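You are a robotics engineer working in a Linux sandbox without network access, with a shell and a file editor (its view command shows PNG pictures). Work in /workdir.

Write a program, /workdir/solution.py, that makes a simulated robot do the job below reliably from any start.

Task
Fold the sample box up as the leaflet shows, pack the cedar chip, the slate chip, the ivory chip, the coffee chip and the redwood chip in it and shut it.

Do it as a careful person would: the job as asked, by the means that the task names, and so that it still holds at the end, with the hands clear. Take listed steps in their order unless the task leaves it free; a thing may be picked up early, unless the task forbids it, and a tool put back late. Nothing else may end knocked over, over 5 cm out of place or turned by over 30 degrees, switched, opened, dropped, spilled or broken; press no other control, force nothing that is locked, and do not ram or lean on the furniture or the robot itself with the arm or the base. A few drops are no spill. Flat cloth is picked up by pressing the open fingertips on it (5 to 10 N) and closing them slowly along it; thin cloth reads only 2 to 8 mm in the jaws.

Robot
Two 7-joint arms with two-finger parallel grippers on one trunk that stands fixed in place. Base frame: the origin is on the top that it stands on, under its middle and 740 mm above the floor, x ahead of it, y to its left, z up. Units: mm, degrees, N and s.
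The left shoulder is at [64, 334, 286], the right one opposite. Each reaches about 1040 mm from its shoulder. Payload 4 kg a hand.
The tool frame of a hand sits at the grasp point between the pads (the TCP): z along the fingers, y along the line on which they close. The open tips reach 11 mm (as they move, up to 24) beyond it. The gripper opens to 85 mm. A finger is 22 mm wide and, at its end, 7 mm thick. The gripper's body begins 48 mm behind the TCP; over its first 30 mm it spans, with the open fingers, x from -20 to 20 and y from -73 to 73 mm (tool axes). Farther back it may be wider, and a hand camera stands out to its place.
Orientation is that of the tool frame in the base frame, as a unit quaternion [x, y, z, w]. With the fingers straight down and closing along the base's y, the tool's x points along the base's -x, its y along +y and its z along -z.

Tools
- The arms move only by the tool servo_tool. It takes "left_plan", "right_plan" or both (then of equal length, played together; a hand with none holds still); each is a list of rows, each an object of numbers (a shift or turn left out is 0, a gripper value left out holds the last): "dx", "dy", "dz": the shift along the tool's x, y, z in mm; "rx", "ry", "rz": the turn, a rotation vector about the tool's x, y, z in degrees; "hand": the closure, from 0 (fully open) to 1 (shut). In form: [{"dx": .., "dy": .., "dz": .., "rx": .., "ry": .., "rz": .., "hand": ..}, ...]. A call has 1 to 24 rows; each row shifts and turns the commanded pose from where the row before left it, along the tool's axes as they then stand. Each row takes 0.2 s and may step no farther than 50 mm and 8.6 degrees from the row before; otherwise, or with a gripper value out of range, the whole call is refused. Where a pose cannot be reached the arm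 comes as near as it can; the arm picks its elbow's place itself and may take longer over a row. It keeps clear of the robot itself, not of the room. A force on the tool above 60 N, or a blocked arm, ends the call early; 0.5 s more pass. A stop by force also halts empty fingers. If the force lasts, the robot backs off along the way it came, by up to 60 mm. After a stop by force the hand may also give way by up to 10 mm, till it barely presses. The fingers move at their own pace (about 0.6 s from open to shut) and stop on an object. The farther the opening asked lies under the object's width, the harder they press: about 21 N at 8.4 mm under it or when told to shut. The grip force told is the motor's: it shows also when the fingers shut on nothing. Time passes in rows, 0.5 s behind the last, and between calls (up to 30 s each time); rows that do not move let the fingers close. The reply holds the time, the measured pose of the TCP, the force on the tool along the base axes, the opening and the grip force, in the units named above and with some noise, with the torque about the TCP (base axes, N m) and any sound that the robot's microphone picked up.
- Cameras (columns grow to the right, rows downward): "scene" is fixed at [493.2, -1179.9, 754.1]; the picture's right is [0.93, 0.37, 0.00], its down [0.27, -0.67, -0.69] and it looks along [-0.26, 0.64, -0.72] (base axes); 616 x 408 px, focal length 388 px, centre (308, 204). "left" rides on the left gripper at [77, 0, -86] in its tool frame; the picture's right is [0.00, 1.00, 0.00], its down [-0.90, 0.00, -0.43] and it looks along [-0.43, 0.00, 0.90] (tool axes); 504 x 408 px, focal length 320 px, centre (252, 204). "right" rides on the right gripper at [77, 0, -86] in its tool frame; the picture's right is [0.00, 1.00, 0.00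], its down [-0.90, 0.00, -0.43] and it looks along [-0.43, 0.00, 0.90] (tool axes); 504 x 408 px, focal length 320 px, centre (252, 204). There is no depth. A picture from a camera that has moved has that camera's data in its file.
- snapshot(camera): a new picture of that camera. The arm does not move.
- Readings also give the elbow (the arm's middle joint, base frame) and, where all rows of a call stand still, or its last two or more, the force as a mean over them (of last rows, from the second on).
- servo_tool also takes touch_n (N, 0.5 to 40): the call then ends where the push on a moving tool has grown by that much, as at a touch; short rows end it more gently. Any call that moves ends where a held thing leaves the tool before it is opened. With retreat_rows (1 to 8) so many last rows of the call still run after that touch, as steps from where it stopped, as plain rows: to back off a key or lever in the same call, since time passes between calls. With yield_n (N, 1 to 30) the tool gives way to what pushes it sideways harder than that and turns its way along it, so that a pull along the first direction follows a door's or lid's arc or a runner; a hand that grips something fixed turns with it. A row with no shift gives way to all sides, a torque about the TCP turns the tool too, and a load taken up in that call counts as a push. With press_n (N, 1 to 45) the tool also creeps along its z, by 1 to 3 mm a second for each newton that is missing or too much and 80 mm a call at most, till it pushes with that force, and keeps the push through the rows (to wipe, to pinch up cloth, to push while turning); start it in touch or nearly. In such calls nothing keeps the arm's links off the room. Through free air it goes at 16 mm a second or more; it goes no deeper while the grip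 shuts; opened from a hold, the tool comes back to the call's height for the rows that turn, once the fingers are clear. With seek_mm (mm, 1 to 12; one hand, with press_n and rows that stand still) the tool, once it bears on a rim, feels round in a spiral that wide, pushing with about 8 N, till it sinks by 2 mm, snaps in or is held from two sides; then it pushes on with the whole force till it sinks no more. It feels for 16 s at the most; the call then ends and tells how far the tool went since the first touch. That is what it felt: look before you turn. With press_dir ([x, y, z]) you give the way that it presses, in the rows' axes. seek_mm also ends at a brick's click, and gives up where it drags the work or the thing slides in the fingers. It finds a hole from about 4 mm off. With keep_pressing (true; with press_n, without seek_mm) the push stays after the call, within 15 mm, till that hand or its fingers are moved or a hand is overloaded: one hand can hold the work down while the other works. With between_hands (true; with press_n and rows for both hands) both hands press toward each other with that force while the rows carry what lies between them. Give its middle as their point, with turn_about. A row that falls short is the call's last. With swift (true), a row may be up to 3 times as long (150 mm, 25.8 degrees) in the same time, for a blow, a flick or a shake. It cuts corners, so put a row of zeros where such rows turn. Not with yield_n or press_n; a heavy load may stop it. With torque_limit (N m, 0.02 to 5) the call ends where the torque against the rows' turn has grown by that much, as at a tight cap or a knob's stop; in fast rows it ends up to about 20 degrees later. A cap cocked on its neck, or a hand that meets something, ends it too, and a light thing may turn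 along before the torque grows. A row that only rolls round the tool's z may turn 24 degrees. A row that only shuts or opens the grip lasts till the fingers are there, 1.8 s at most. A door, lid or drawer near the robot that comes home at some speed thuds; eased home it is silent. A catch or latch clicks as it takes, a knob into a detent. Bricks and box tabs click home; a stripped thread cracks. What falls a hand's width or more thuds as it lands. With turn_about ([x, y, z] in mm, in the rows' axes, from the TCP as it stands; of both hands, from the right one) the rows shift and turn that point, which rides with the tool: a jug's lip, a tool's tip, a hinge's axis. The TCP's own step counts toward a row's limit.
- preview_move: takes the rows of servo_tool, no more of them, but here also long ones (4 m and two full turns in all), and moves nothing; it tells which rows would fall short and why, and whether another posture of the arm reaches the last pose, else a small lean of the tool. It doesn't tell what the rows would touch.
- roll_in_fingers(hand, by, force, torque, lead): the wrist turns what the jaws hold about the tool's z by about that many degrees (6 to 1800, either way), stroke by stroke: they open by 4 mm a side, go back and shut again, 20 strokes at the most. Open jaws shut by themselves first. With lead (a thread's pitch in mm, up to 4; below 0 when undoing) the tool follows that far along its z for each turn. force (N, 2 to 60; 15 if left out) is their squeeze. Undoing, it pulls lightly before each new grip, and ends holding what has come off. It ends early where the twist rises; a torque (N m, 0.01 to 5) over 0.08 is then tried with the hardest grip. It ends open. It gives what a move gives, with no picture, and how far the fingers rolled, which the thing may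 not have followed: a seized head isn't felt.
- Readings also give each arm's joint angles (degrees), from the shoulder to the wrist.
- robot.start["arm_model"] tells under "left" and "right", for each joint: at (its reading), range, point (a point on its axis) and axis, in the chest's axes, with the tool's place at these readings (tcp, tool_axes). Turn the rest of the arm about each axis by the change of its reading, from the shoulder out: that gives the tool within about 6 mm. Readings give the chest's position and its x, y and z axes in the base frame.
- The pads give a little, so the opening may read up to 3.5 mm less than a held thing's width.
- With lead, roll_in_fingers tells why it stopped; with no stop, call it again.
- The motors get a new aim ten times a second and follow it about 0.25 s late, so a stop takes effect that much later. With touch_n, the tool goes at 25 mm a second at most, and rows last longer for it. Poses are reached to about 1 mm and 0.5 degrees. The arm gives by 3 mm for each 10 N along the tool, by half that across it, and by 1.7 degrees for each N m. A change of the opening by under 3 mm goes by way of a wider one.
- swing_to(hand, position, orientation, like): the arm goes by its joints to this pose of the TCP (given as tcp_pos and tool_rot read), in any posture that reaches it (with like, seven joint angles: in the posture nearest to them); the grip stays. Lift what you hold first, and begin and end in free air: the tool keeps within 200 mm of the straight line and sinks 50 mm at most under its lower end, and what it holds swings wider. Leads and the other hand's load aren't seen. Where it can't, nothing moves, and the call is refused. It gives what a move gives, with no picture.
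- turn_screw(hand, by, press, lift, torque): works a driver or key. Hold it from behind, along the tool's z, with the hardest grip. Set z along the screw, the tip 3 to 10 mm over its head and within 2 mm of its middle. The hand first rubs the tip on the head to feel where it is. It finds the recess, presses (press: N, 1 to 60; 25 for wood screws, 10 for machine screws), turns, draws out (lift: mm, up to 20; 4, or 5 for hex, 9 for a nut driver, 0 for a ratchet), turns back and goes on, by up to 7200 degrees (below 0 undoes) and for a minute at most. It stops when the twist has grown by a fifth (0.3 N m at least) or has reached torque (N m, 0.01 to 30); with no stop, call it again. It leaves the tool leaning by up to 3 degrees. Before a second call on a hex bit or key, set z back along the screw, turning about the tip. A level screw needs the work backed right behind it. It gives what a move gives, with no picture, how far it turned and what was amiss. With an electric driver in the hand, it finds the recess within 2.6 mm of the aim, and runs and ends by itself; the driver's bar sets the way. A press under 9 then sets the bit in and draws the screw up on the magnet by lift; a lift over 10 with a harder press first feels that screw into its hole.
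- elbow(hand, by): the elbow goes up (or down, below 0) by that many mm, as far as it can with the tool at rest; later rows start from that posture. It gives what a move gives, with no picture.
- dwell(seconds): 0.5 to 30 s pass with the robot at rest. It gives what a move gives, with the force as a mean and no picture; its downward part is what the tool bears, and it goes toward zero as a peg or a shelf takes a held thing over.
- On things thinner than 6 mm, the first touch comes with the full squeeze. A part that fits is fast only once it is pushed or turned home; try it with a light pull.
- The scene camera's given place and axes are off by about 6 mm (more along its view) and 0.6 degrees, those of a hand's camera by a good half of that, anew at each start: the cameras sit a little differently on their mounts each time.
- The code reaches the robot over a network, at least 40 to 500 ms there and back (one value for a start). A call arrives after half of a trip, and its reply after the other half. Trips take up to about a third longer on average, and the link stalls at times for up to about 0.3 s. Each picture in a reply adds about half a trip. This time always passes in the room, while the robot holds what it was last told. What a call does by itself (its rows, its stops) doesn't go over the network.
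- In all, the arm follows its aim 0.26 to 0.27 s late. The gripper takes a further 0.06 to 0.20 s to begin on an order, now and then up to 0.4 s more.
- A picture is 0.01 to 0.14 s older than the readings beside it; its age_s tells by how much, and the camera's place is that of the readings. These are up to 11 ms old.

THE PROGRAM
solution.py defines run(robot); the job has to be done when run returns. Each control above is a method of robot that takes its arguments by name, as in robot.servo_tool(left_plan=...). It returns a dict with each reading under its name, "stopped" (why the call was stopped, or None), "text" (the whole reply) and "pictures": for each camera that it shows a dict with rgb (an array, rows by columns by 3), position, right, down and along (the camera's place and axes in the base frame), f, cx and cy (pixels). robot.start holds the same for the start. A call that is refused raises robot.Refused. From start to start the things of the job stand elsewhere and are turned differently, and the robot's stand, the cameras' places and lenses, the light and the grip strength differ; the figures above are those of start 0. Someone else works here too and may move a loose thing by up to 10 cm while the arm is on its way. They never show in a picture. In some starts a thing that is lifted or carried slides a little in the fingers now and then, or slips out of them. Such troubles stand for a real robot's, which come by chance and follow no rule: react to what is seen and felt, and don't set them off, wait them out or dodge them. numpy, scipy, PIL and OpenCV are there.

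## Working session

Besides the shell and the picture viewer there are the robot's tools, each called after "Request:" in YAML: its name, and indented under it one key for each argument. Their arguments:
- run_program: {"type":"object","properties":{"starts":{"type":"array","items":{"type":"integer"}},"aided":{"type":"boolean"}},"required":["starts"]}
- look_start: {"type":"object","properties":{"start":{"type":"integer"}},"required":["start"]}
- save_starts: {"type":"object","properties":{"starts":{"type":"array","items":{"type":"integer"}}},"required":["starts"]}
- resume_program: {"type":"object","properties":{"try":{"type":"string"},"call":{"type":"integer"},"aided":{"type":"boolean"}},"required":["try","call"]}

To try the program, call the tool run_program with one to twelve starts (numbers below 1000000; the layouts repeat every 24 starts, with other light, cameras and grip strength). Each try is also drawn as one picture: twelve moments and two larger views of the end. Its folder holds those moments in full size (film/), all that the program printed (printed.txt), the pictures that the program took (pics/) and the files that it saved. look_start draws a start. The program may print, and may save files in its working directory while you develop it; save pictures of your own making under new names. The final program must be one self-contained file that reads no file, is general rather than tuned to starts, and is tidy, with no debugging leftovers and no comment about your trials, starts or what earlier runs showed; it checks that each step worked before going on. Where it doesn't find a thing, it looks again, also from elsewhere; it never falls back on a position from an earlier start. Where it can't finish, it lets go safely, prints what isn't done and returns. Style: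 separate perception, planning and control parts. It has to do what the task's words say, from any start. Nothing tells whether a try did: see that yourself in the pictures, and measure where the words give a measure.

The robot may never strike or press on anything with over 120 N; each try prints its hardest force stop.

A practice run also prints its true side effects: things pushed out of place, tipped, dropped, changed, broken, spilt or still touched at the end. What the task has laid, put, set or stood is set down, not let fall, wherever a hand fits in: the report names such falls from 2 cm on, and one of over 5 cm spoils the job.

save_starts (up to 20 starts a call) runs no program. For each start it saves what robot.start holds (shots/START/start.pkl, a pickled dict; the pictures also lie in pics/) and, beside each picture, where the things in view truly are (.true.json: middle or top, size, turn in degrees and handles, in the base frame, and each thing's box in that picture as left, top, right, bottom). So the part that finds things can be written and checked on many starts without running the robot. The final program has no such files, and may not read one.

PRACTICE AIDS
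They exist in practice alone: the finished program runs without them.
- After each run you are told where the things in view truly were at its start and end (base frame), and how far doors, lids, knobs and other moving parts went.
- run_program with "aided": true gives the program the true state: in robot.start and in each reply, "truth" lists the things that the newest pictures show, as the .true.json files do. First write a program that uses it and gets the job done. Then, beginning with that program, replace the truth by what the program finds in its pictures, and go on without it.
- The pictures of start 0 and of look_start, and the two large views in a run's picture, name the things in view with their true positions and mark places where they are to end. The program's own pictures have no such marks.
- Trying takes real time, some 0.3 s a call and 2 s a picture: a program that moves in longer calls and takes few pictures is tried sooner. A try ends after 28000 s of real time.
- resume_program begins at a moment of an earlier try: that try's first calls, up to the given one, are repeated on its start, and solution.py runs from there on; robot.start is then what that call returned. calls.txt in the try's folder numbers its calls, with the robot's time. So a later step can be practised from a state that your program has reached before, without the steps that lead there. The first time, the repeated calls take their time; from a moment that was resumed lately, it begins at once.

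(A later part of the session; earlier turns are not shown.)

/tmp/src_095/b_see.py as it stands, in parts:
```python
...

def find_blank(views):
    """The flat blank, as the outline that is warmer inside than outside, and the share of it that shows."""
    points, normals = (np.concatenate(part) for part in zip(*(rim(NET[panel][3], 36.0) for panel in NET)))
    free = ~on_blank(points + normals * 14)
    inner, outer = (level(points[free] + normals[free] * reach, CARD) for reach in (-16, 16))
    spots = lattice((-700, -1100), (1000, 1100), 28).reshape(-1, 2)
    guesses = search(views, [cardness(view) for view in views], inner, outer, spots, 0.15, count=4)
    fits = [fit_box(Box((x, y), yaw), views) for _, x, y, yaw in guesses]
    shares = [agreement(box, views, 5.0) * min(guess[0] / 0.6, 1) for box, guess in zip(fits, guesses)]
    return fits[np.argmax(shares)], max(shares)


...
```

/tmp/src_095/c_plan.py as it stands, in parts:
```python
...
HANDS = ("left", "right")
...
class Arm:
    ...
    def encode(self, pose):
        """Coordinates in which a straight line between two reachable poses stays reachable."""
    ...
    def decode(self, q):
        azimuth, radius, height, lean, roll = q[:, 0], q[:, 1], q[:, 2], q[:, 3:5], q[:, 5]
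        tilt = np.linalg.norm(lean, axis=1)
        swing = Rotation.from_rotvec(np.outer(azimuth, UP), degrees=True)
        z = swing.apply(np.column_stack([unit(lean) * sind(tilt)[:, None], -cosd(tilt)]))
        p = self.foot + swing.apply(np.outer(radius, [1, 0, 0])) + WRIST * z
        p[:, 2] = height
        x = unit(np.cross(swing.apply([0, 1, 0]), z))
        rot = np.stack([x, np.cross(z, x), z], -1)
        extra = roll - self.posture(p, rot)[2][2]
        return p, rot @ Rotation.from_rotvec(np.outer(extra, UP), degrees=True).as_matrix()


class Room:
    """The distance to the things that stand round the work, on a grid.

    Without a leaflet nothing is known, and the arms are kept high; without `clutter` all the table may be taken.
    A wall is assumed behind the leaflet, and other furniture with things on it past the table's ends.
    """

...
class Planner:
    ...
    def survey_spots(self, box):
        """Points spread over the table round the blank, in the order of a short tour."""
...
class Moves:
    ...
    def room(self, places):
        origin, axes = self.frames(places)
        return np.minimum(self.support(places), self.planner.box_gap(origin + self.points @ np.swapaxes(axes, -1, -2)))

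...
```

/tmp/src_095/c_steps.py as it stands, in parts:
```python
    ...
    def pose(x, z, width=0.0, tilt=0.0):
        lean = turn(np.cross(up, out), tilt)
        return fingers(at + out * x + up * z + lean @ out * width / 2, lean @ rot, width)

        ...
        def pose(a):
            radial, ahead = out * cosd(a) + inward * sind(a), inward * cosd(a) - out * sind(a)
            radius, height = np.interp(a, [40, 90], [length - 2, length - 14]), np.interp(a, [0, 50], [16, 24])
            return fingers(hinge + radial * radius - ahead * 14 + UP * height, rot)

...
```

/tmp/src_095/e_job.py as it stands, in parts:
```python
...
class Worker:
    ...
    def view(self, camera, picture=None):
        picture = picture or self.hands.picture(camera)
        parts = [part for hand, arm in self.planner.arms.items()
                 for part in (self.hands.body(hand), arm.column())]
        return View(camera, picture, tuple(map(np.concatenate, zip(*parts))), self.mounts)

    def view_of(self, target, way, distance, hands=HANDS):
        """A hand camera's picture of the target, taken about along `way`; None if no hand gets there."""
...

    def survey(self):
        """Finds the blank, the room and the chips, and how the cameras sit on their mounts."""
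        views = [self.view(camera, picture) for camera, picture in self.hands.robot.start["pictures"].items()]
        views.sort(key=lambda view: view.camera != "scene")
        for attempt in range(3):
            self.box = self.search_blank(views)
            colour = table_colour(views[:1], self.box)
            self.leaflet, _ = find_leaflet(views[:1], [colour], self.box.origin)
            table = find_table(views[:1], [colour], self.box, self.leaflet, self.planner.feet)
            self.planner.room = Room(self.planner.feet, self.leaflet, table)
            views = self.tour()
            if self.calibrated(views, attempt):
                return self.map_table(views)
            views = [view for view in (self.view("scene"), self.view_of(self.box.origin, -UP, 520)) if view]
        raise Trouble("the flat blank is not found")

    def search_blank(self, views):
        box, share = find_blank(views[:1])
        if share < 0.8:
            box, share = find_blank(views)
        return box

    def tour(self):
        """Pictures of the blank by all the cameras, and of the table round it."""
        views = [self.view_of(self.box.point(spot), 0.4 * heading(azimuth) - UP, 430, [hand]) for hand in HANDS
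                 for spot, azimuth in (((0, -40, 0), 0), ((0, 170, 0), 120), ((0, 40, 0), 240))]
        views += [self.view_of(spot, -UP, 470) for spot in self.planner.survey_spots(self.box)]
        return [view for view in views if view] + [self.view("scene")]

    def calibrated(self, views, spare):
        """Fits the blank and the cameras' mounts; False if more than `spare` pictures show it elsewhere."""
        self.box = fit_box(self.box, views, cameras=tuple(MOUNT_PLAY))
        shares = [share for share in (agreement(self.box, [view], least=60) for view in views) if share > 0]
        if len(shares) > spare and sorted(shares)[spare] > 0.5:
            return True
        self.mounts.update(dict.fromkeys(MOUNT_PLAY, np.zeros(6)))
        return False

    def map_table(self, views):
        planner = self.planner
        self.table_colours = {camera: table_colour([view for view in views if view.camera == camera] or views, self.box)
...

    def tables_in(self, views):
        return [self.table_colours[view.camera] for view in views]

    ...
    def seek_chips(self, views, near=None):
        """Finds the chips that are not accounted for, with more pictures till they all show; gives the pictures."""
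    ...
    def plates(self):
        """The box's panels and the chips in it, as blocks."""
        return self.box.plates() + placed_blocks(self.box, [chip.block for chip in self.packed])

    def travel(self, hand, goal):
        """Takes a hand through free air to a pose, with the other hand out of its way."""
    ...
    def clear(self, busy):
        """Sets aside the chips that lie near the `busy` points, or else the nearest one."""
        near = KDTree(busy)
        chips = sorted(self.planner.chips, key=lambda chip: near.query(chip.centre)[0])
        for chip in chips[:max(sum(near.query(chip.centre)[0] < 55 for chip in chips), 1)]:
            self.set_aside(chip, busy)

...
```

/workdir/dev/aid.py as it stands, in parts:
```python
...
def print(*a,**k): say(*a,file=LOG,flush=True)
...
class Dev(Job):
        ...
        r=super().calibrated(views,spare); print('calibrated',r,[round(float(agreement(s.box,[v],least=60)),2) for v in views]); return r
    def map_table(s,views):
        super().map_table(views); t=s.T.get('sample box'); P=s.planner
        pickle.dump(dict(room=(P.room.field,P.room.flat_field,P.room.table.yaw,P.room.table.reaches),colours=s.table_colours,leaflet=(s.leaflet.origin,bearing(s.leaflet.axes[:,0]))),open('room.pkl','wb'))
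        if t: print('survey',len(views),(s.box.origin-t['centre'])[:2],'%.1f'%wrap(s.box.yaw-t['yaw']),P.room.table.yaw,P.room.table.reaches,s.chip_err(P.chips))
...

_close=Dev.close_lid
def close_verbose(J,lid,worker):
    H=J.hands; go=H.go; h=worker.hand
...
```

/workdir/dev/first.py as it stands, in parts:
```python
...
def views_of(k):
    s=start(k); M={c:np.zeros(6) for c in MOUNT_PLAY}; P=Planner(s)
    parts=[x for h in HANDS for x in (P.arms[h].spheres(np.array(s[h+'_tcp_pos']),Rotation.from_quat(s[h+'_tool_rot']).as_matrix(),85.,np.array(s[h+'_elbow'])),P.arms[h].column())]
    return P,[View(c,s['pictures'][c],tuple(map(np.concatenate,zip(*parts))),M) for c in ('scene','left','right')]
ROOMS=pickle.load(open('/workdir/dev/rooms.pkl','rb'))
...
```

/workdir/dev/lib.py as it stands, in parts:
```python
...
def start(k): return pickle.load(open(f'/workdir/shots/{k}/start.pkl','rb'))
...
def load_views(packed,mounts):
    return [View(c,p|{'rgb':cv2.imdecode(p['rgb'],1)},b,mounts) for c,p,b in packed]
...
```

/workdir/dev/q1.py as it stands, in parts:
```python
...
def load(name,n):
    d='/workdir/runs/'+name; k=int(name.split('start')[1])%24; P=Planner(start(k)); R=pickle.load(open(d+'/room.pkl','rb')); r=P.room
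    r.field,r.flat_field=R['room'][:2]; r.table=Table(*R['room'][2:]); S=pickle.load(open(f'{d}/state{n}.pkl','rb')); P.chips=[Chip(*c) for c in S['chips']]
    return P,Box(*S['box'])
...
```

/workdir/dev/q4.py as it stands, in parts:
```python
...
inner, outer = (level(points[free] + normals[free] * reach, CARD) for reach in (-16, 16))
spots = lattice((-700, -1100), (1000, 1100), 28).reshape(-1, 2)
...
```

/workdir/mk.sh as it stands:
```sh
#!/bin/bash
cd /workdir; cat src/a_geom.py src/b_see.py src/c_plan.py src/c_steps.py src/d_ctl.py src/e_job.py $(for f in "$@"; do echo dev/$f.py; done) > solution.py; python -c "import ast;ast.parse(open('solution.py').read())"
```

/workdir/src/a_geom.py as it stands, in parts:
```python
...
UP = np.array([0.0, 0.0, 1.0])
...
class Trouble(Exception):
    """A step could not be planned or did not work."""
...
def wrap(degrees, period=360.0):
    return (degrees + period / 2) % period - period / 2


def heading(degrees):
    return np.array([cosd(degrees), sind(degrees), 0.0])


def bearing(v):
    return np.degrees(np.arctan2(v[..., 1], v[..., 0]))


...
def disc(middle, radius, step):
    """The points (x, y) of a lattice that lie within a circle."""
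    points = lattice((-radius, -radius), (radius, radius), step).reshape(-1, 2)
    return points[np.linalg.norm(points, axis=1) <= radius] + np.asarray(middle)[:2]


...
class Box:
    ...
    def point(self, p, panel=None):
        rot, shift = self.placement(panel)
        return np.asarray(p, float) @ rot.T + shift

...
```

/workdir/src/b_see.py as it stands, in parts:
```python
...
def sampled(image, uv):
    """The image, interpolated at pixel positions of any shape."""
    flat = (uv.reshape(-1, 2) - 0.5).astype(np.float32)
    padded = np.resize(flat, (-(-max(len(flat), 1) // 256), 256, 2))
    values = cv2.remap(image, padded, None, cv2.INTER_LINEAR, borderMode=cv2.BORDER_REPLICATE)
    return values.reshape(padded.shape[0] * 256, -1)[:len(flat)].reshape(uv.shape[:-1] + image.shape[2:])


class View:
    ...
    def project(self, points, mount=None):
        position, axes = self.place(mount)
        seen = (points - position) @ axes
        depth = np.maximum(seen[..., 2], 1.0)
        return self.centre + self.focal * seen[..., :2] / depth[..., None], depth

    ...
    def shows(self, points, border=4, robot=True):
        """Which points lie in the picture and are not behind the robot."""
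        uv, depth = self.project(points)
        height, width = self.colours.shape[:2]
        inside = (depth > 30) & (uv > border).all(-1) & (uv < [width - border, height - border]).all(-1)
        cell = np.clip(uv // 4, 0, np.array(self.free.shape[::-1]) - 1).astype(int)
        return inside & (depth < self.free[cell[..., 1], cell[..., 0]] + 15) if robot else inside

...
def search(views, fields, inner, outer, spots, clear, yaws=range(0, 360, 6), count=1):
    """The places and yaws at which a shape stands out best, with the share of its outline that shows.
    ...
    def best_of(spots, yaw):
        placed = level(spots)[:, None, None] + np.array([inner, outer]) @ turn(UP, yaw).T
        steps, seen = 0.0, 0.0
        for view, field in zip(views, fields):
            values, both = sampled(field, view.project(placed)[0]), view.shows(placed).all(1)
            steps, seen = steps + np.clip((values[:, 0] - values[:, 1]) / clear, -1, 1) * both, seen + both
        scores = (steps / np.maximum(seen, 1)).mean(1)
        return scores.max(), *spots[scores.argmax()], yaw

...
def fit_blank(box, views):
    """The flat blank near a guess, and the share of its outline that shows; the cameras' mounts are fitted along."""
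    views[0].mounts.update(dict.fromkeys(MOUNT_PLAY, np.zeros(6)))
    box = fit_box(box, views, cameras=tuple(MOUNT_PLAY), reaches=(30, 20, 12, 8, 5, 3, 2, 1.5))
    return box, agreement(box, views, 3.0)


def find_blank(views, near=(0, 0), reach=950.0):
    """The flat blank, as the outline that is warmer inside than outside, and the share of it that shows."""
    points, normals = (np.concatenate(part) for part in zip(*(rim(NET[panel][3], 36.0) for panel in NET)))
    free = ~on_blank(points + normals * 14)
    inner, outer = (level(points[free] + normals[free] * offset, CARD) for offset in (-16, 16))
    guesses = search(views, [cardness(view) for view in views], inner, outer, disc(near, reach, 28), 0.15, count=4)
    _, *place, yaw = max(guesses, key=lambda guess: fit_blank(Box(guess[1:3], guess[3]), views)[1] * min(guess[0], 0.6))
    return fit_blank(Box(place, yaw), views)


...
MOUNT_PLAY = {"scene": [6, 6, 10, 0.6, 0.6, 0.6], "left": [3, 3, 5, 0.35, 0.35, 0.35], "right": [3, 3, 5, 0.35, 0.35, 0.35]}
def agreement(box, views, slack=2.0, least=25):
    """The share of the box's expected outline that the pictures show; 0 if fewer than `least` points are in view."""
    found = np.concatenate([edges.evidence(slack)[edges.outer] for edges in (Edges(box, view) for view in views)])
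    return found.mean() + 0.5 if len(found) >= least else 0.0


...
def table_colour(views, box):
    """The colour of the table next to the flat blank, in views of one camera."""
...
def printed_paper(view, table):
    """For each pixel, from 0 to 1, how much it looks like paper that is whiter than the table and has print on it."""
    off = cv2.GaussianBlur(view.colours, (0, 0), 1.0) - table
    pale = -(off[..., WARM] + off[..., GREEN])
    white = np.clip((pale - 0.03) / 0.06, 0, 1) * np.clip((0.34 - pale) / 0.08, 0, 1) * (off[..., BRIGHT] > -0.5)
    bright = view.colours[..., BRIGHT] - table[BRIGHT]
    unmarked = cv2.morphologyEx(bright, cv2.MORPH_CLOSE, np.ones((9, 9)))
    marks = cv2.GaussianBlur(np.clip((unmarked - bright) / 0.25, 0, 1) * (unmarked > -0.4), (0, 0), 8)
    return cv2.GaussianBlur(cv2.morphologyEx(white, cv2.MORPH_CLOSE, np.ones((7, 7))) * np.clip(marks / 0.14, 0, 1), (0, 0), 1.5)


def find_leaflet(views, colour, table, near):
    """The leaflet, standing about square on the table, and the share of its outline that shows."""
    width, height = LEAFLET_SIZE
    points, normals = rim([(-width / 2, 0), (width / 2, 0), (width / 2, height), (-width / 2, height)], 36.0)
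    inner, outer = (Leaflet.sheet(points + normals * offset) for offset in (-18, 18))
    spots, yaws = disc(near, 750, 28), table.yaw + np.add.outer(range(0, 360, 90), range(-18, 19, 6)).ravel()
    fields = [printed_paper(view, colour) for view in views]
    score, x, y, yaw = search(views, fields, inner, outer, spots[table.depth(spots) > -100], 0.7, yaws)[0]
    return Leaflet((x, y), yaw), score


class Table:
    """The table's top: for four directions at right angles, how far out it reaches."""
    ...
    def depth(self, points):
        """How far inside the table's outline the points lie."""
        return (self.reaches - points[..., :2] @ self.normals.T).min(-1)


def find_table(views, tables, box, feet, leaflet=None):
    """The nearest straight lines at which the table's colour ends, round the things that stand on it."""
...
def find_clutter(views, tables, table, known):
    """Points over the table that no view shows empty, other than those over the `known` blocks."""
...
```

```bash
cd /workdir && cat > dev/q3.py <<'EOF'
exec(open('/workdir/dev/first.py').read().split("if __name__")[0])
PREP=pickle.load(open('/workdir/dev/prep.pkl','rb'))
def one(k):
    P,V=views_of(k); M,o,yaw,c,ty,tr=PREP[k]; V[0].mounts.update(M); t=time.time()
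    L,sc=find_leaflet(V[:1],c,Table(ty,tr),o); l=ROOMS[k%24]['leaf']
    le=(np.linalg.norm(L.origin[:2]-l[0]),wrap(bearing(L.axes[:,0])-l[1]))
    return f"{k}({k%24}){' BAD' if le[0]>50 or abs(le[1])>8 else ''} {le[0]:.0f} {le[1]:.0f} s{sc:.2f}"
if __name__=='__main__':
    cv2.setNumThreads(1); ks=[int(a) for a in sys.argv[1:]] or list(PREP)
    print(' | '.join(Pool(2).map(one,ks)))
EOF
python - <<'EOF'
import re
s=open('/workdir/src/b_see.py').read()
s=s.replace('''    return cv2.GaussianBlur(cv2.morphologyEx(white, cv2.MORPH_CLOSE, np.ones((7, 7))) * np.clip(marks / 0.14, 0, 1), (0, 0), 1.5)
''','''    paper = cv2.GaussianBlur(cv2.morphologyEx(white, cv2.MORPH_CLOSE, np.ones((7, 7))) * np.clip(marks / 0.14, 0, 1), (0, 0), 1.5)
    return np.where(cv2.resize(view.free, paper.shape[::-1], interpolation=cv2.INTER_NEAREST) < 3000, np.nan, paper)
''')
s=s.replace('''            values, both = sampled(field, view.project(placed)[0]), view.shows(placed).all(1)
            steps, seen = steps + np.clip((values[:, 0] - values[:, 1]) / clear, -1, 1) * both, seen + both
''','''            fall = -np.diff(sampled(field, view.project(placed)[0]), axis=1)[:, 0]
            both = view.shows(placed).all(1) & ~np.isnan(fall)
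            steps, seen = steps + np.where(both, np.clip(fall / clear, -1, 1), 0), seen + both
''')
s=s.replace('''    spots, yaws = disc(near, 750, 28), table.yaw + np.add.outer(range(0, 360, 90), range(-18, 19, 6)).ravel()
    fields = [printed_paper(view, colour) for view in views]
    score, x, y, yaw = search(views, fields, inner, outer, spots[table.depth(spots) > -100], 0.7, yaws)[0]
''','''    spots, fields = disc(near, 750, 28), [printed_paper(view, colour) for view in views]
    score, x, y, yaw = search(views, fields, inner, outer, spots[table.depth(spots) > -100], 0.7, count=3)[0]
''')
open('/workdir/src/b_see.py','w').write(s)
EOF
time python dev/q3.py
```

```text
0(0) 6 1 s0.91 | 120(0) 5 2 s0.93 | 1(1) 9 0 s0.57 | 121(1) 8 1 s0.89 | 2(2) 0 0 s0.97 | 122(2) 24 -3 s0.65 | 3(3) 11 2 s0.49 | 123(3) 29 4 s0.79 | 4(4) 5 0 s0.84 | 28(4) 2 -1 s0.75 | 52(4) 6 -2 s0.78 | 76(4) 22 1 s0.73 | 100(4) 21 -1 s0.87 | 124(4) 8 0 s0.80 | 5(5) 28 0 s0.88 | 101(5) 35 1 s0.89 | 125(5) 30 2 s0.87 | 6(6) 11 -1 s0.78 | 102(6) BAD 265 -65 s0.37 | 126(6) 15 -2 s0.73 | 7(7) 21 1 s0.85 | 103(7) 20 0 s0.82 | 127(7) 14 0 s0.38 | 8(8) 4 -1 s0.88 | 104(8) 14 1 s0.95 | 128(8) 17 1 s0.92 | 9(9) 12 0 s0.59 | 105(9) 19 1 s0.90 | 129(9) 14 -2 s0.50 | 10(10) 19 1 s0.93 | 106(10) 23 0 s0.96 | 130(10) 18 -1 s0.95 | 11(11) 9 -2 s0.74 | 107(11) 7 -2 s0.72 | 131(11) 16 -2 s0.76 | 12(12) 5 -2 s0.86 | 108(12) 7 2 s0.82 | 132(12) 9 0 s0.90 | 13(13) 4 0 s0.88 | 109(13) 10 -1 s0.81 | 133(13) 5 1 s0.78 | 14(14) 15 4 s0.59 | 38(14) 17 5 s0.64 | 62(14) 32 4 s0.66 | 86(14) 25 4 s0.78 | 110(14) 23 5 s0.63 | 134(14) 21 5 s0.69 | 158(14) 21 3 s0.68 | 182(14) 15 3 s0.73 | 15(15) 18 -1 s0.65 | 111(15) 16 2 s0.92 | 135(15) 16 -1 s0.60 | 16(16) 11 -1 s0.95 | 112(16) 15 -2 s0.57 | 136(16) 19 -2 s0.97 | 17(17) 28 1 s0.79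 | 41(17) 30 2 s0.84 | 65(17) 35 4 s0.75 | 89(17) 20 2 s0.85 | 113(17) 27 2 s0.87 | 137(17) 25 2 s0.81 | 18(18) 9 0 s0.91 | 114(18) 20 1 s0.96 | 138(18) 28 0 s0.52 | 19(19) 23 -1 s0.73 | 115(19) 20 -2 s0.90 | 139(19) 16 -3 s0.90 | 20(20) 9 -1 s0.92 | 116(20) 24 -1 s0.97 | 140(20) BAD 272 -107 s0.30 | 21(21) 33 -1 s0.88 | 117(21) 26 -2 s0.78 | 141(21) 20 -1 s0.85 | 22(22) 8 0 s0.65 | 46(22) 17 2 s0.70 | 70(22) 18 0 s0.74 | 94(22) 10 0 s0.75 | 118(22) 19 0 s0.77 | 142(22) 10 1 s0.74 | 166(22) 7 -1 s0.71 | 190(22) 12 2 s0.71 | 23(23) 2 -1 s0.92 | 119(23) 13 0 s0.94 | 143(23) 8 0 s0.96
real	0m42.875s
user	1m22.182s
sys	0m0.806s
```

```bash
cd /workdir && python - <<'EOF'
s=open('src/e_job.py').read()
a=s.index('    def survey(self):'); b=s.index('    def tables_in(self, views):')
s=s[:a]+'''    def survey(self):
        """Finds the blank, the room and the chips, and how the cameras sit on their mounts."""
        scenes = [self.view("scene", self.hands.robot.start["pictures"]["scene"])]
        for attempt in range(3):
            table, sure = self.overlook(scenes)
            if not sure:
                for hand in HANDS:
                    self.travel(hand, self.planner.arms[hand].drawn_in(self.hands.aim[hand]))
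                scenes.append(self.view("scene"))
                table, _ = self.overlook(scenes)
            self.planner.room = Room(self.planner.feet, self.leaflet, table)
            views = self.tour()
            if self.calibrated(views, attempt):
                return self.map_table(views, scenes + views[-1:])
            scenes = views[-1:]
        raise Trouble("the flat blank is not found")

    def overlook(self, scenes):
        """Finds the blank and the leaflet in the scene camera's pictures; gives the table and whether all was clear."""
        self.box, share = find_blank(scenes)
        colours = [table_colour(scenes, self.box)] * len(scenes)
        table = find_table(scenes, colours, self.box, self.planner.feet)
        self.leaflet, clearness = find_leaflet(scenes, colours[0], table, self.box.origin)
        return find_table(scenes, colours, self.box, self.planner.feet, self.leaflet), share > 0.8 and clearness > 0.6

    def tour(self):
        """Pictures of the blank by all the cameras, and of the table round it."""
        views = [self.view_of(self.box.point(spot), 0.4 * heading(azimuth) - UP, 430, [hand]) for hand in HANDS
                 for spot, azimuth in (((0, -40, 0), 0), ((0, 170, 0), 120), ((0, 40, 0), 240))]
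        views += [self.view_of(spot, -UP, 470) for spot in self.planner.survey_spots(self.box)]
        return [view for view in views if view] + [self.view("scene")]

    def calibrated(self, views, spare):
        """Fits the blank and the cameras' mounts; False if more than `spare` pictures show it elsewhere."""
        self.box, _ = fit_blank(self.box, views)
        shares = [share for share in (agreement(self.box, [view], least=60) for view in views) if share > 0]
        return len(shares) > spare and sorted(shares)[spare] > 0.5

    def map_table(self, views, scenes):
        planner = self.planner
        self.table_colours = {camera: table_colour([view for view in views if view.camera == camera] or views, self.box)
                              for camera in MOUNT_PLAY}
        self.leaflet, _ = find_leaflet(scenes, self.table_colours["scene"], planner.room.table, self.box.origin)
        table = find_table(views, self.tables_in(views), self.box, planner.feet, self.leaflet)
        planner.room = Room(planner.feet, self.leaflet, table)
        views = views[-1:] + self.seek_chips(views[:-1])
        clutter = find_clutter(views, self.tables_in(views), table, self.plates() + [chip.block for chip in planner.chips])
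        planner.room = Room(planner.feet, self.leaflet, table, clutter)

'''+s[b:]
open('src/e_job.py','w').write(s)
s=open('src/c_plan.py').read()
s=s.replace('''        return p, rot @ Rotation.from_rotvec(np.outer(extra, UP), degrees=True).as_matrix()

''','''        return p, rot @ Rotation.from_rotvec(np.outer(extra, UP), degrees=True).as_matrix()

    def drawn_in(self, pose):
        """A high pose near the shoulder, which the arm gets to without swinging round."""
        azimuth, radius, *_, roll = self.encode(pose)
        (p,), (rot,) = self.decode(np.array([[azimuth, min(radius, 380), 420, 0, 0, roll]]))
        return p, rot, pose[2]

''')
open('src/c_plan.py','w').write(s)
s=open('src/b_see.py').read()
s=s.replace('def find_blank(views, near=(0, 0), reach=950.0):','def find_blank(views):').replace('disc(near, reach, 28), 0.15, count=4)','disc((0, 0), 950, 28), 0.15, count=4)')
open('src/b_see.py','w').write(s)
s=open('dev/aid.py').read()
s=s.replace('def map_table(s,views):\n        super().map_table(views);','''def overlook(s,scenes):
        r=super().overlook(scenes); print(f'[{s.n}] overlook',len(scenes),r[1],s.box.origin[:2],s.leaflet.origin[:2],'%.0f'%bearing(s.leaflet.axes[:,0]),r[0].yaw,r[0].reaches); return r
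    def map_table(s,views,scenes):
        super().map_table(views,scenes); print('leaflet',s.leaflet.origin[:2],'%.0f'%bearing(s.leaflet.axes[:,0]));''')
s=s[:s.index('\n_close=Dev.close_lid')]
open('dev/aid.py','w').write(s)
EOF
cat > dev/q4.py <<'EOF'
exec(open('/workdir/dev/first.py').read().split("if __name__")[0])
def one(f):
    try: S=pickle.load(open(f,'rb')); M={c:np.zeros(6) for c in MOUNT_PLAY}; V=load_views(S['views'],M); T=S['T']['sample box']
    except Exception as e: return None
    k=int(f.split('start')[1].split('/')[0])
    b,sh=find_blank(V[-1:]); e0=np.linalg.norm(b.origin[:2]-T['centre'][:2])
    b,sh2=fit_blank(b,V); shares=[s for s in (agreement(b,[v],least=60) for v in V) if s>0]
    e=np.linalg.norm(b.origin[:2]-T['centre'][:2])
    return f"{f[5:-11]} e0 {e0:.0f} {sh:.2f} e {e:.1f} min {min(shares):.2f}"
if __name__=='__main__':
    cv2.setNumThreads(1); fs={}
    for f in sorted(glob.glob('runs/*/survey.pkl')): fs[f.split('start')[1]]=f
    print(' | '.join(filter(None,Pool(2).map(one,list(fs.values())))))
EOF
time python dev/q4.py
```

```text
091_start2 e0 3 1.00 e 0.6 min 0.99 | 091_start4 e0 11 0.92 e 0.8 min 0.89 | 091_start14 e0 12 1.00 e 0.9 min 0.98 | 086_start19 e0 8 1.00 e 0.7 min 1.00 | 091_start6 e0 11 1.00 e 0.7 min 0.99 | 091_start9 e0 7 1.00 e 0.3 min 0.97 | 091_start17 e0 15 0.93 e 1.2 min 0.87 | 094_start0 e0 12 0.90 e 1.1 min 0.81 | 094_start1 e0 12 0.98 e 1.5 min 0.94 | 094_start13 e0 16 0.95 e 1.5 min 0.89 | 094_start18 e0 3 0.89 e 0.3 min 0.84 | 094_start21 e0 19 0.97 e 0.6 min 0.92 | 094_start23 e0 12 0.93 e 0.9 min 0.88 | 094_start3 e0 6 0.92 e 0.4 min 0.78 | 094_start8 e0 12 0.97 e 1.3 min 0.96 | 095_start26 e0 15 1.00 e 1.6 min 0.99 | 095_start28 e0 8 0.91 e 1.0 min 0.86 | 095_start29 e0 10 0.99 e 0.5 min 0.93 | 095_start30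 e0 8 1.00 e 0.6 min 0.96 | 095_start31 e0 9 0.99 e 0.3 min 0.95 | 095_start34 e0 6 0.99 e 0.2 min 0.94 | 095_start38 e0 9 1.00 e 9.3 min 1.00 | 095_start41 e0 17 0.91 e 0.7 min 0.89 | 095_start43 e0 5 1.00 e 0.2 min 1.00 | 095_start46 e0 2 0.95 e 0.2 min 0.86
real	0m42.633s
user	1m16.366s
sys	0m5.745s
```

```bash
cd /workdir && cat src/c_steps.py; cat dev/q1.py
```

```text
# ---- the steps of folding ------------------------------------------------------------
# Each step takes the box's shape: the box as it is folded now, lying at the origin.

SLOTS = [(0, 38), (-53, -18), (53, -18), (-53, -30), (53, -30), (0, -25), (-53, 20), (53, 20)]
CHIP_GRIPS = [(pitch, offset, lengthwise) for pitch in range(-40, 41, 10)
              for offset, lengthwise in ((-15, 0), (0, 0), (15, 0), (0, 1))]
HOVER, CHIP_GAP = 95.0, 21.0


def except_for(*panels):
    moving = {member for panel in panels for member in family(panel)}
    return [panel for panel in NET if panel not in moving]


def stylus(box, crease, along, pitch, flip, edgewise=False):
    """Poses of a finger that bears on a panel, by how far out from its crease and how high it touches."""
    at, out, up = box.crease(crease)
    axis = np.cross(up, out)
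    axis *= np.sign(axis @ (box.axes[:, 0] + box.axes[:, 1]))
    rot = turn(out, pitch) @ tool_frame(-up, flip * (axis if edgewise else out))
    thick, wide = (11, 7) if edgewise else (7, 11)
    at = at + axis * along + out * thick + up * (wide * abs(sind(pitch)) - CARD / 2)

    def pose(x, z, width=0.0, tilt=0.0):
        lean = turn(np.cross(up, out), tilt)
        return fingers(at + out * x + up * z + lean @ out * width / 2, lean @ rot, width)

    return pose


def on_outside(angle, radius):
    """Where, out from the crease and up from the table, a panel's outer face lies at this radius."""
    return radius * cosd(angle) + CARD / 2 * sind(angle), radius * sind(angle) + CARD / 2 * (1 - cosd(angle))


def holding(shape, spots, states=()):
    """Shut fingers that press the base onto the table at one of the spots; on the lid, they tip the box back first."""
    def path(box, x, y, azimuth, pitch, flip):
        ahead = heading(box.yaw + azimuth)
        rot = tool_frame(ahead * sind(pitch) - UP * cosd(pitch), flip * np.cross(UP, ahead))
        raised = box.angles["back wall"] * np.array([1, 0.66, 0.33, 0.05]) if y > LID_Y else [0]
        tips = [box.origin + box.axes @ [x, y + (y - END_Y) * (cosd(a) - 1), CARD + (y - END_Y) * sind(a)] for a in raised]
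        down = [fingers(tip + UP * (3 + 11 * sind(pitch)), rot) for tip in tips]
        return [lifted(down[0], 66)], down

    variants = [(*spot, azimuth, pitch, flip) for spot in spots for pitch in (0, 12, 24, 33, 42, 50, 58)
                for azimuth in range(0, 360, 20) for flip in FLIPS[:1 + (pitch > 0)]]
    return Part(shape, path, variants, lambda x, y, azimuth, pitch, flip: 0.3 * pitch + 4 * (flip < 0),
                [(state, NET) for state in states or [shape]], lambda x, y, *_: (x, y), keys=2)


def dragging(shape):
    """One finger on the flat blank's balance point."""
    def path(box, azimuth, pitch):
        ahead = heading(box.yaw + azimuth)
        rot = tool_frame(ahead * sind(pitch) - UP * cosd(pitch), np.cross(UP, ahead))
        down = fingers(box.balance_point() * [1, 1, 0] + UP * (CARD + 3 + 11 * sind(pitch)), rot)
        return [lifted(down, 66)], [down]

    return Part(shape, path, itertools.product(range(0, 360, 30), (0, 15)), lambda azimuth, pitch: pitch, keys=2)


def side_grip(box, side, along, pitch, flip, height=22.0, width=0.0, out=0.0):
    base, _ = box.placement()
    rot = turn(base[:, 0], pitch) @ tool_frame(-base[:, 2], flip * base[:, 0])
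    return fingers(box.point([side_sign(side) * (SIDE_X + out), along, height]), rot, width)


def closing_on_side(box, side, *grip):
    """Poses over the side, round it, and shut on it."""
    lean = 32 * cosd(box.angles[side])
    around = side_grip(box, side, *grip, 38.0, lean)
    shut = side_grip(box, side, *grip)
    return [lifted(around, 100 - grip[-1])], [around, side_grip(box, side, *grip, 20.0, 0.6 * lean), shut]


def gripping(shape, side):
    """A hand that takes the box by a side."""
    return Part(shape, lambda box, *grip: closing_on_side(box, side, *grip, 22.0),
                itertools.product((-48, 0, 48), (-24, -12, 0, 12, 24), FLIPS),
                lambda along, pitch, flip: 0.3 * abs(pitch) + 0.08 * abs(along), [(shape, except_for(side))],
                keys=2, panel=side)


def squaring(shape, side):
    return Step([gripping(shape, side)])


def raising_side(shape, side):
    """The finger bites the side's edge and lifts it a little, then gets under it and folds it well over."""
    def path(box, along, pitch, flip):
        pose, start = stylus(box, side, along, pitch, flip, True), np.clip(box.angles[side], 20, 75)
        low = max(WALL * sind(start) - 13, 1)
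        under = [pose(WALL * cosd(start) + 12, low)]
        under += [pose(WALL * cosd(a) - 4, WALL * (sind(a) - sind(start)) + low) for a in np.linspace(start, 75, 6)]
        over = [pose(x - 3, z) for x, z in (on_outside(a, 38) for a in (90, 105, 120, 135, 150, 158))]
        return [pose(WALL + 10, 70)], [pose(WALL + 5, 5)], under + over, [pose(-15, 40), pose(10, 55), pose(10, 100)]

    sign = side_sign(side)
    work = Part(shape, path, itertools.product(range(-40, 61, 20), range(-15, 16, 5), FLIPS),
                lambda along, pitch, flip: 0.3 * abs(pitch) + 0.06 * pitch ** 2 + 0.1 * abs(along), [(shape, except_for(side))],
                lambda along, *_: (sign * (SIDE_X + WALL + 5), along))
    spots = itertools.product((0, -20 * sign, -40 * sign), range(-40, 61, 20))
    return Step([work, holding(shape, spots)], [shape.folded({side: 90})],
                together=lambda work, hold: 0.2 * abs(hold[0]) + 3 * abs(hold[1] - work[0]))


def turning_ear(shape, ear):
    """The finger pushes the ear's tip round, well past square."""
    side, length = NET[ear][0], np.ptp(NET[ear][3][:, 1])
    start = shape.angles[ear] - 25 if shape.angles[ear] > 20 else -55

    def path(box, roll, lean, azimuth):
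        rot = turn(heading(box.yaw + azimuth), lean) @ tool_frame(-UP, heading(box.yaw + roll))
        _, out, inward = (unit(v * [1, 1, 0]) for v in box.crease(ear))
        hinge = box.point([side_sign(side) * (SIDE_X + 20), NET[ear][1][1], CARD / 2], side) * [1, 1, 0]

        def pose(a):
            radial, ahead = out * cosd(a) + inward * sind(a), inward * cosd(a) - out * sind(a)
            radius, height = np.interp(a, [40, 90], [length - 2, length - 14]), np.interp(a, [0, 50], [16, 24])
            return fingers(hinge + radial * radius - ahead * 14 + UP * height, rot)

        return [lifted(pose(start), 70)], [pose(a) for a in np.linspace(start, 144, 10)], [pose(119), lifted(pose(104), 70)]

    leans = [(0, 0), *itertools.product((10, 20), range(0, 360, 45))]
    work = Part(shape, path, [(roll, *lean) for roll in range(0, 360, 45) for lean in leans],
                lambda roll, lean, azimuth: lean + 3 * (roll % 90 > 0), [(shape, except_for(side))], keys=6)
    return Step([work, holding(shape, itertools.product((-70, 0, 70), (-40, 0, 40)))],
                together=lambda work, hold: 0.02 * abs(hold[1]))


TILT = 66.0


def tilting(shape, wall):
    """A hand grips a side and rocks the box onto an end wall, which creases that wall alone.

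    The fingers stand close to the ear, which stops the side from pivoting far in a weak grip.
    """
    end = np.sign(NET[wall][1][1])

    def path(box, sign, pitch, flip):
        side, grip = SIDES[int(sign > 0)], (end * 66, pitch, flip, 10 + 11 * abs(sind(pitch)))
        rocking = [lifted(side_grip(box.folded({wall: a}, wall), side, *grip), -np.interp(a, [25, 45], [0, 3]))
                   for a in np.linspace(0, TILT, 7)[1:]]
        return *closing_on_side(box, side, *grip), rocking

    states = [shape.folded({wall: a}, wall) for a in (TILT / 3, 2 * TILT / 3, TILT)]
    work = Part(shape, path, itertools.product(FLIPS, end * np.array([0, 10, 20]), FLIPS),
                lambda sign, pitch, flip: abs(pitch - 8 * end))
    work.plates = [plate for state in states for plate in state.plates()]
    return Step([work], states, [(x, end * y) for x in (-85, 85) for y in (END_Y, 180)])


def bending_over(box, along, pitch, flip, first_pitch):
    """A finger raises the front wall by the inner wall and bends that over; then the fingers spread."""
    start, bent = np.clip(box.angles["front wall"], 14, 70), box.angles["wall top"] + box.angles["inner wall"]

    def behind(wall, bend, back=0):
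        pose = stylus(box, "front wall", along, np.interp(wall, [start, 80], [first_pitch, pitch]), flip)
        a, x, z = wall + bend, WALL * cosd(wall) + back, WALL * sind(wall)
        if a < 95:
            return pose(x + 51 * cosd(a) + 5, max(z + 51 * sind(a) - np.interp(a, [22, 65, 90], [28, 14, 9]), 7))
        out, up = on_outside(a, np.interp(a, [90, 140], [43, 38]))
        return pose(x + out - 3.5, z + up)

    pose, bent = stylus(box, "front wall", along, pitch, flip), max(bent, 0)
    return ([behind(start, bent, 16)] + [behind(wall, bent) for wall in (*np.linspace(start, 75, 6), 85, 92)]
            + [behind(90, max(bend, bent)) for bend in (15, 30, 45, 60, 75, 88)]
            + [pose(-43, 53, width) for width in (8, 16, 24, 32, 40, 48)] + [pose(-43, 45, 48), pose(-43, 37, 43)])


def catching(box, along, pitch, flip):
    """For a wall that has sprung back: one finger keeps the inner wall down while the other pushes the wall upright."""
    pose, start = stylus(box, "front wall", along, pitch, flip), max(box.angles["front wall"], 10)
    if start > 75:
        return [pose(-43, 53, 48), pose(-43, 37, 43)]
    upright = [pose(WALL * cosd(a) + 1, max(WALL * sind(a) - 8, 7)) for a in np.linspace(start, 86, 7)]
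    return ([pose(WALL * cosd(start) + 18, 7)] + upright + upright[-1:] * 30 + [pose(45, 30), pose(45, 100)]
            + [pose(-10, 100, 70, 18), pose(-10, 51, 70, 18)] + [pose(-12, 51, width, 18) for width in (60, 50)]
            + [pose(x, 51, 40, 18) for x in (-19, -31, -43)] + [pose(-43, 42, 39, 6), pose(-43, 35, 39)])


def rolling(shape):
    """The open fingers roll the inner wall down inside the front wall, squeeze the two together and press the tabs home."""
    def path(box, along, pitch, flip, first_pitch):
        pose, sways = stylus(box, "front wall", along, pitch, flip), 3.5 * np.array([1, 2, 3, 4, 4, 3, 2, 1, 0])
        sprung = box.angles["wall top"] + box.angles["inner wall"] > 75
        raising = catching(box, along, pitch, flip) if sprung else bending_over(box, along, pitch, flip, first_pitch)
        down = [pose(-43, 28, 39), pose(-41, 20, 36), pose(-38, 14, 33)]
        shut = [pose(-5 - width, 8, width) for width in (27, 21, 15, 9)] + [pose(-10.5, 8)] * 4
        rocking = [stylus(box, "front wall", along, pitch + sway, flip)(-8, 10) for sway in (*-sways, *sways)]
        return ([lifted(raising[0], 80)], raising, down + shut, rocking,
                [pose(-25.5, 12, 30)] * 3 + [pose(-25.5, 100, 30)], [pose(-10.5, 80)] * 3 + [pose(-10.5, 57)])

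    variants = itertools.product(range(-75, 76, 25), range(-20, 21, 10), FLIPS, (-25, -12, 0, 12, 25))
    work = Part(shape, path, [v for v in variants if abs(v[1] - v[3]) < 30],
                lambda along, pitch, flip, first: 0.7 * abs(pitch) + 0.3 * abs(first) + 0.1 * abs(along),
                [(shape, except_for("front wall", "left front ear", "right front ear"))], keys=16)
    states = [shape.folded({"front wall": 90, "wall top": min(a, 90), "inner wall": max(a - 90, 0)}) for a in (30, 60, 90, 135)]
    hold = holding(shape, itertools.product(range(-75, 76, 25), (35, 68)), [shape, *states])
    return Step([work, hold], states[:1], [(-60, -END_Y), (60, -END_Y)], lambda work, hold: 0.4 * abs(hold[0] - work[0]))


def crimping(shape, panel):
    """The fingers take a wing or the flap by its edge, rock the lid onto the table and turn the panel over."""
    wing, depth = "wing" in panel, 23.0
    length, end = (40, 106) if wing else (38, 112)

    def path(box, skew, flip):
        start = box.angles[panel]

        def pose(a, raised=1.0, askew=0.0, width=0.0, back=0.0):
            state = box.folded({"back wall": 2 + (box.angles["back wall"] - 2) * raised, "lid": box.angles["lid"] * raised})
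            at, out, up = state.crease(panel)
            at = at + state.placement("lid")[0][:, 1] * 8 * wing
            radial, normal = out * cosd(a) + up * sind(a), up * cosd(a) - out * sind(a)
            closing = up * cosd(a + askew) - out * sind(a + askew)
            rot = turn(closing, skew) @ tool_frame(-out * cosd(a + askew) - up * sind(a + askew), flip * closing)
            tip = (at + radial * (length - depth / cosd(askew) + 9 * abs(sind(skew)))
                   + normal * CARD / 2 - closing * max(width, CARD) / 2)
            return fingers(tip - rot[:, 2] * back, rot, max(width, CARD))[0], rot, width

        askew = max((45 if wing else 35) - start, 0)
        close = [pose(start, 1, askew, 45, 2)]
        close += [pose(start + askew - m, 1, m, (depth * sind(m) / cosd(m) + CARD) * (m > 0)) for m in np.linspace(askew, 0, 5)]
        close += close[-1:] * 2
        released = pose(65)
        return ([pose(start, 1, askew, 45, 70)], close, [pose(70, 0.5), pose(90, 0), pose(end, 0)],
                [pose(90, 0), pose(70, 0.3), released] + [opened(released, 35)] * 3
                + [shifted(opened(released, 35), -70 * released[1][:, 2])])

    work = Part(shape, path, itertools.product(range(-30, 31, 15), FLIPS), lambda skew, flip: 0.4 * abs(skew), keys=14)
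    return Step([work], [shape.folded({}, "back wall")], [(-70, 235), (70, 235), (0, END_Y)] if wing else [(-80, 150), (80, 150)])


def flattening(shape):
    """One hand holds the lid down on the table while the other folds the flap right over."""
    def path(box, along, pitch, flip):
        pose = stylus(box.folded({}, "back wall"), "lid flap", along, pitch, flip, True)
        over = [pose(x - 1, z) for x, z in (on_outside(a, 30) for a in (75, 90, 105, 120, 135, 150, 163))]
        return [pose(35, 110)], [pose(35, 22)] + over, [pose(-15, 30), pose(10, 40), pose(20, 110)]

    rocked = shape.folded({}, "back wall")
    work = Part(shape, path, itertools.product((-50, 0, 50), range(-20, 21, 10), FLIPS),
                lambda along, pitch, flip: 0.7 * abs(pitch) + 0.04 * abs(along), [(rocked, except_for("lid flap"))],
                lambda along, *_: (along, 235))
    return Step([work, holding(shape, itertools.product(range(-50, 51, 25), (165, 195, 225)), [rocked])], [rocked],
                together=lambda work, hold: 0.05 * abs(hold[0] - work[0]))


def chip_pose(chip, grip, turned, height, gap=CHIP_GAP):
    """The pose with the fingertips beside a chip, open by `gap` more than it, and `height` over its underside when shut."""
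    pitch, offset, lengthwise = grip
    closing, span = heading(chip.yaw + turned + 90 * lengthwise), CHIP[int(lengthwise)]
    tip = chip.centre + np.cross(UP, closing) * offset + UP * (height - CHIP[2] / 2 + 11 * abs(sind(pitch)))
    return opened(fingers(tip, turn(closing, pitch) @ tool_frame(-UP, closing), span), min(span + gap, OPEN))


def chip_path(chip, grip, turned):
    return [chip_pose(chip, grip, turned, height) for height in (HOVER, 25, 5)]


def free_slots(packed):
    """Places in the box's frame for the next chip: first beside those that are packed, then on top of one."""
    lower = [chip for chip in packed if chip.centre[2] < CHIP[2]]
    upper = [chip.block for chip in packed if chip not in lower]
    outline = level(rim(CHIP_OUTLINE, 8.0, 0.0)[0])
    places = [np.array([*slot, CARD + CHIP[2] / 2]) for slot in SLOTS]
    places = [place for place in places if block_gap(place + outline, 0.0, [chip.block for chip in lower]) > 4.5]
    tops = [np.clip(chip.centre + UP * CHIP[2], [-53, -30, 0], [53, 42, WALL]) for chip in lower[::-1]]
    return places + [top for top in tops if block_gap(top + outline, 0.0, upper) > 4.5]


def slot_place(box, slot):
    return Chip(box.point(slot), box.yaw)


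def packing(shape, slot, packed, chip, hand, picks):
    """The hand sets a chip down in a slot, in the grip with which it picked the chip up."""
    def path(box, *variant):
        over, near, down = (chip_pose(slot_place(box, slot), variant[:3], variant[3], height, 8)
                            for height in (120 - slot[2], 25, 5))
        return [over], [near, down]

    variants = [(*grip, turned) for grip in picks for turned in (0, 180)]
    gaps = block_gap(hand_spheres(*stack([path(shape, *variant)[1][1] for variant in variants])), HAND_RADII,
                     [neighbour.block for neighbour in packed])
    work = Part(shape, path, variants, lambda *variant: picks[variant[:3]][0], [(shape, NET)], allowed=gaps >= 3)
    work.errand = np.array([hand_spheres(*stack([chip_pose(chip, grip, picks[grip][1], height) for height in (14, HOVER)]))
                            for grip in map(tuple, work.variants[:, :3])])
    return Step([work], footing=list(itertools.product((-85, 85), (-60, 60))), hands=[hand])


def lid_edge_angle(box):
    edge = box.local(box.point([0, FLAP_Y, 0], "lid"))
    return np.degrees(np.arctan2(edge[2], edge[1] - END_Y))


def creasing_lid(shape):
    """One finger raises the lid and bends it forward while the other hand stands as a stop before the box."""
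    def path(box, pitch, flip, lean):
        x, y = box.axes[:, 0], box.axes[:, 1]
        rot, start = turn(x, -lean) @ turn(y, pitch) @ tool_frame(-UP, flip * y), lid_edge_angle(box)

        def pose(out, height):
            return fingers(box.point([0, END_Y + out + 7, height + 11 * abs(sind(pitch))]), rot)

        def behind(a, back=0):
            return pose(212 * cosd(a) + 5 + back, 212 * sind(a) - np.interp(a, [24, 90], [35, 25]))

        over = [pose(out, height + WALL) for out, height in (on_outside(90 + a, 140) for a in (10, 20, 30, 40))]
        return ([lifted(behind(start, 12), 80)], [behind(start, 12)] + [behind(a) for a in np.linspace(start, 90, 5)] + over,
                [over[0], behind(75), behind(55), lifted(behind(50, 12), 70)])

    def stop(box, pitch, lean, flip):
        x, y = box.axes[:, 0], box.axes[:, 1]
        there = fingers(box.point([0, -END_Y - 10.5, 18]), turn(x, lean) @ turn(y, pitch) @ tool_frame(-UP, flip * y))
        return [shifted(there, 80 * UP - 8 * y)], [shifted(there, -8 * y), there]

    states = [shape.folded({"back wall": a, "lid": b}) for a, b in ((55, 0), (90, 0), (90, 40))]
    work = Part(shape, path, itertools.product(range(-30, 31, 10), FLIPS, (0, 10)),
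                lambda pitch, flip, lean: 0.5 * abs(pitch) + 0.3 * lean)
    helper = Part(shape, stop, itertools.product(range(-50, 51, 10), (10, 20, 30), FLIPS),
                  lambda pitch, lean, flip: 0.2 * abs(pitch), [(states[-1], NET)])
    return Step([work, helper], states, list(itertools.product((-85, 85), (-70, 55))))


def tucking(shape):
    """Each hand takes a corner of the lid between its open fingers, so that the wing is held in as the lid comes down."""
    askew, width = 25, 55.0

    def path(box, sign, pitch, flip):
        y, outward = box.axes[:, 1], sign * box.axes[:, 0]

        def on(a, out=0.0, radius=128.0, off=0.0):
            normal, radial = y * cosd(a) + UP * sind(a), UP * cosd(a) - y * sind(a)
            closing = outward * cosd(askew) - normal * sind(askew)
            rot = turn(closing * sign, pitch) @ tool_frame(-UP + closing * closing[2], flip * closing)
            inner = (box.point([0, END_Y, WALL + CARD / 2]) + radial * radius
                     + normal * (CARD / 2 + 11 * abs(rot[:, 0] @ normal) + off)
                     + outward * (WING_X - 6 - width * cosd(askew) + 11 * abs(rot[:, 0] @ outward) + out))
            return fingers(inner + closing * width / 2, rot, width)

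        def behind(a, back=0):
            return shifted(on(0, 35, 163.5), y * (210 * cosd(a) + back) + UP * (210 * sind(a) - 240))

        start = min(lid_edge_angle(box), 90)
        rise = [behind(start, 16)] + [behind(a) for a in np.linspace(start, 90, 3)] + [on(14, 35), on(28, 35)]
        down = [on(28, 18)] + [on(a) for a in (28, 38, 48, 58, 68)]
        return [lifted(rise[0], 80)], rise, down, [on(68, 16), on(68, 16, off=12), lifted(on(68, 16, off=12), 90)]

    parts = [Part(shape, path, itertools.product([sign], range(-30, 31, 10), FLIPS),
                  lambda sign, pitch, flip: 0.3 * abs(pitch), keys=12) for sign in FLIPS]
    states = [shape.folded({"back wall": 90, "lid": a}) for a in (10, 45, 66)]
    return Step(parts, states[:2], list(itertools.product((-85, 85), (-70, 55))), then=closing_lid(states[2]))


def closing_lid(shape):
    """The open fingers straddle the lid's edge, so that the flap is held in as it enters; then they press the lid home."""
    askew, width = 10, 55.0

    def path(box, along, pitch, flip):
        closing = box.axes[:, 1] * cosd(askew) + UP * sind(askew)
        rot = turn(closing, pitch) @ tool_frame(-UP + closing * closing[2], flip * closing)

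        def on_lid(a, y):
            return box.point([along, y, WALL + CARD + (END_Y - y) * cosd(a) / sind(a) + 11 * abs(sind(pitch))])

        def astride(a, front):
            return fingers(on_lid(a, front + width * cosd(askew)) - closing * width / 2, rot, width)

        start = min(box.angles["lid"], 74) - 3
        entering = [astride(start, -90), astride(max(start, 68), -77), *(astride(a, -71) for a in (72, 76, 81))]
        leaving = [lifted(astride(81, -78), 3), lifted(astride(81, -78), 60)]
        above = fingers(on_lid(60, -28), rot)
        home = [fingers(on_lid(76, -30), rot), fingers(on_lid(86, -32), rot), fingers(on_lid(91, -37), rot)]
        return [lifted(entering[0], 80)], entering, leaving + [above] * 3, home, [lifted(home[-1], 15), lifted(home[-1], 150)]

    return Step([Part(shape, path, itertools.product((-30, 0, 30), range(-30, 31, 10), FLIPS),
                      lambda along, pitch, flip: 0.3 * abs(pitch) + 0.1 * abs(along))], footing=[(0, -60)])
exec(open('/workdir/dev/lib.py').read())
def load(name,n):
    d='/workdir/runs/'+name; k=int(name.split('start')[1])%24; P=Planner(start(k)); R=pickle.load(open(d+'/room.pkl','rb')); r=P.room
    r.field,r.flat_field=R['room'][:2]; r.table=Table(*R['room'][2:]); S=pickle.load(open(f'{d}/state{n}.pkl','rb')); P.chips=[Chip(*c) for c in S['chips']]
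    return P,Box(*S['box'])
if __name__=='__main__':
  for s,n in ((0,677),(8,772),(13,648),(21,659),(23,695),(1,756),(3,686),(18,725)):
    P,b=load(f'094_start{s}',n); st=closing_lid(b.moved(0,0,0)); c,sh=P.assign(st,b)
    print(s,b.origin,round(b.yaw),round(c,1),sh and (sh[0].hand,sh[0].variant),len(st.parts[0].costs))
    part=st.parts[0]
    for h in HANDS:
        arm=P.arms[h]; p,rot=b.origin+part.poses[0]@b.axes.T,b.axes@part.poses[1]; sl=arm.slack(p,rot).min(1); ce,ra=arm.spheres(p,rot,part.poses[2]); g=(P.room.gap(ce)-ra).min((1,2))-10
        k=np.argmax(np.minimum(sl,g)); _,w,a=arm.posture(p[k],rot[k])
        print('   ',h,part.variants[k],'slack %.0f gap %.0f'%(sl[k],g[k]),'span',np.linalg.norm(w-arm.shoulder,axis=-1).round()[[0,-2]],'bend',a[1].max().round(),'roll',a[2][0].round())
```

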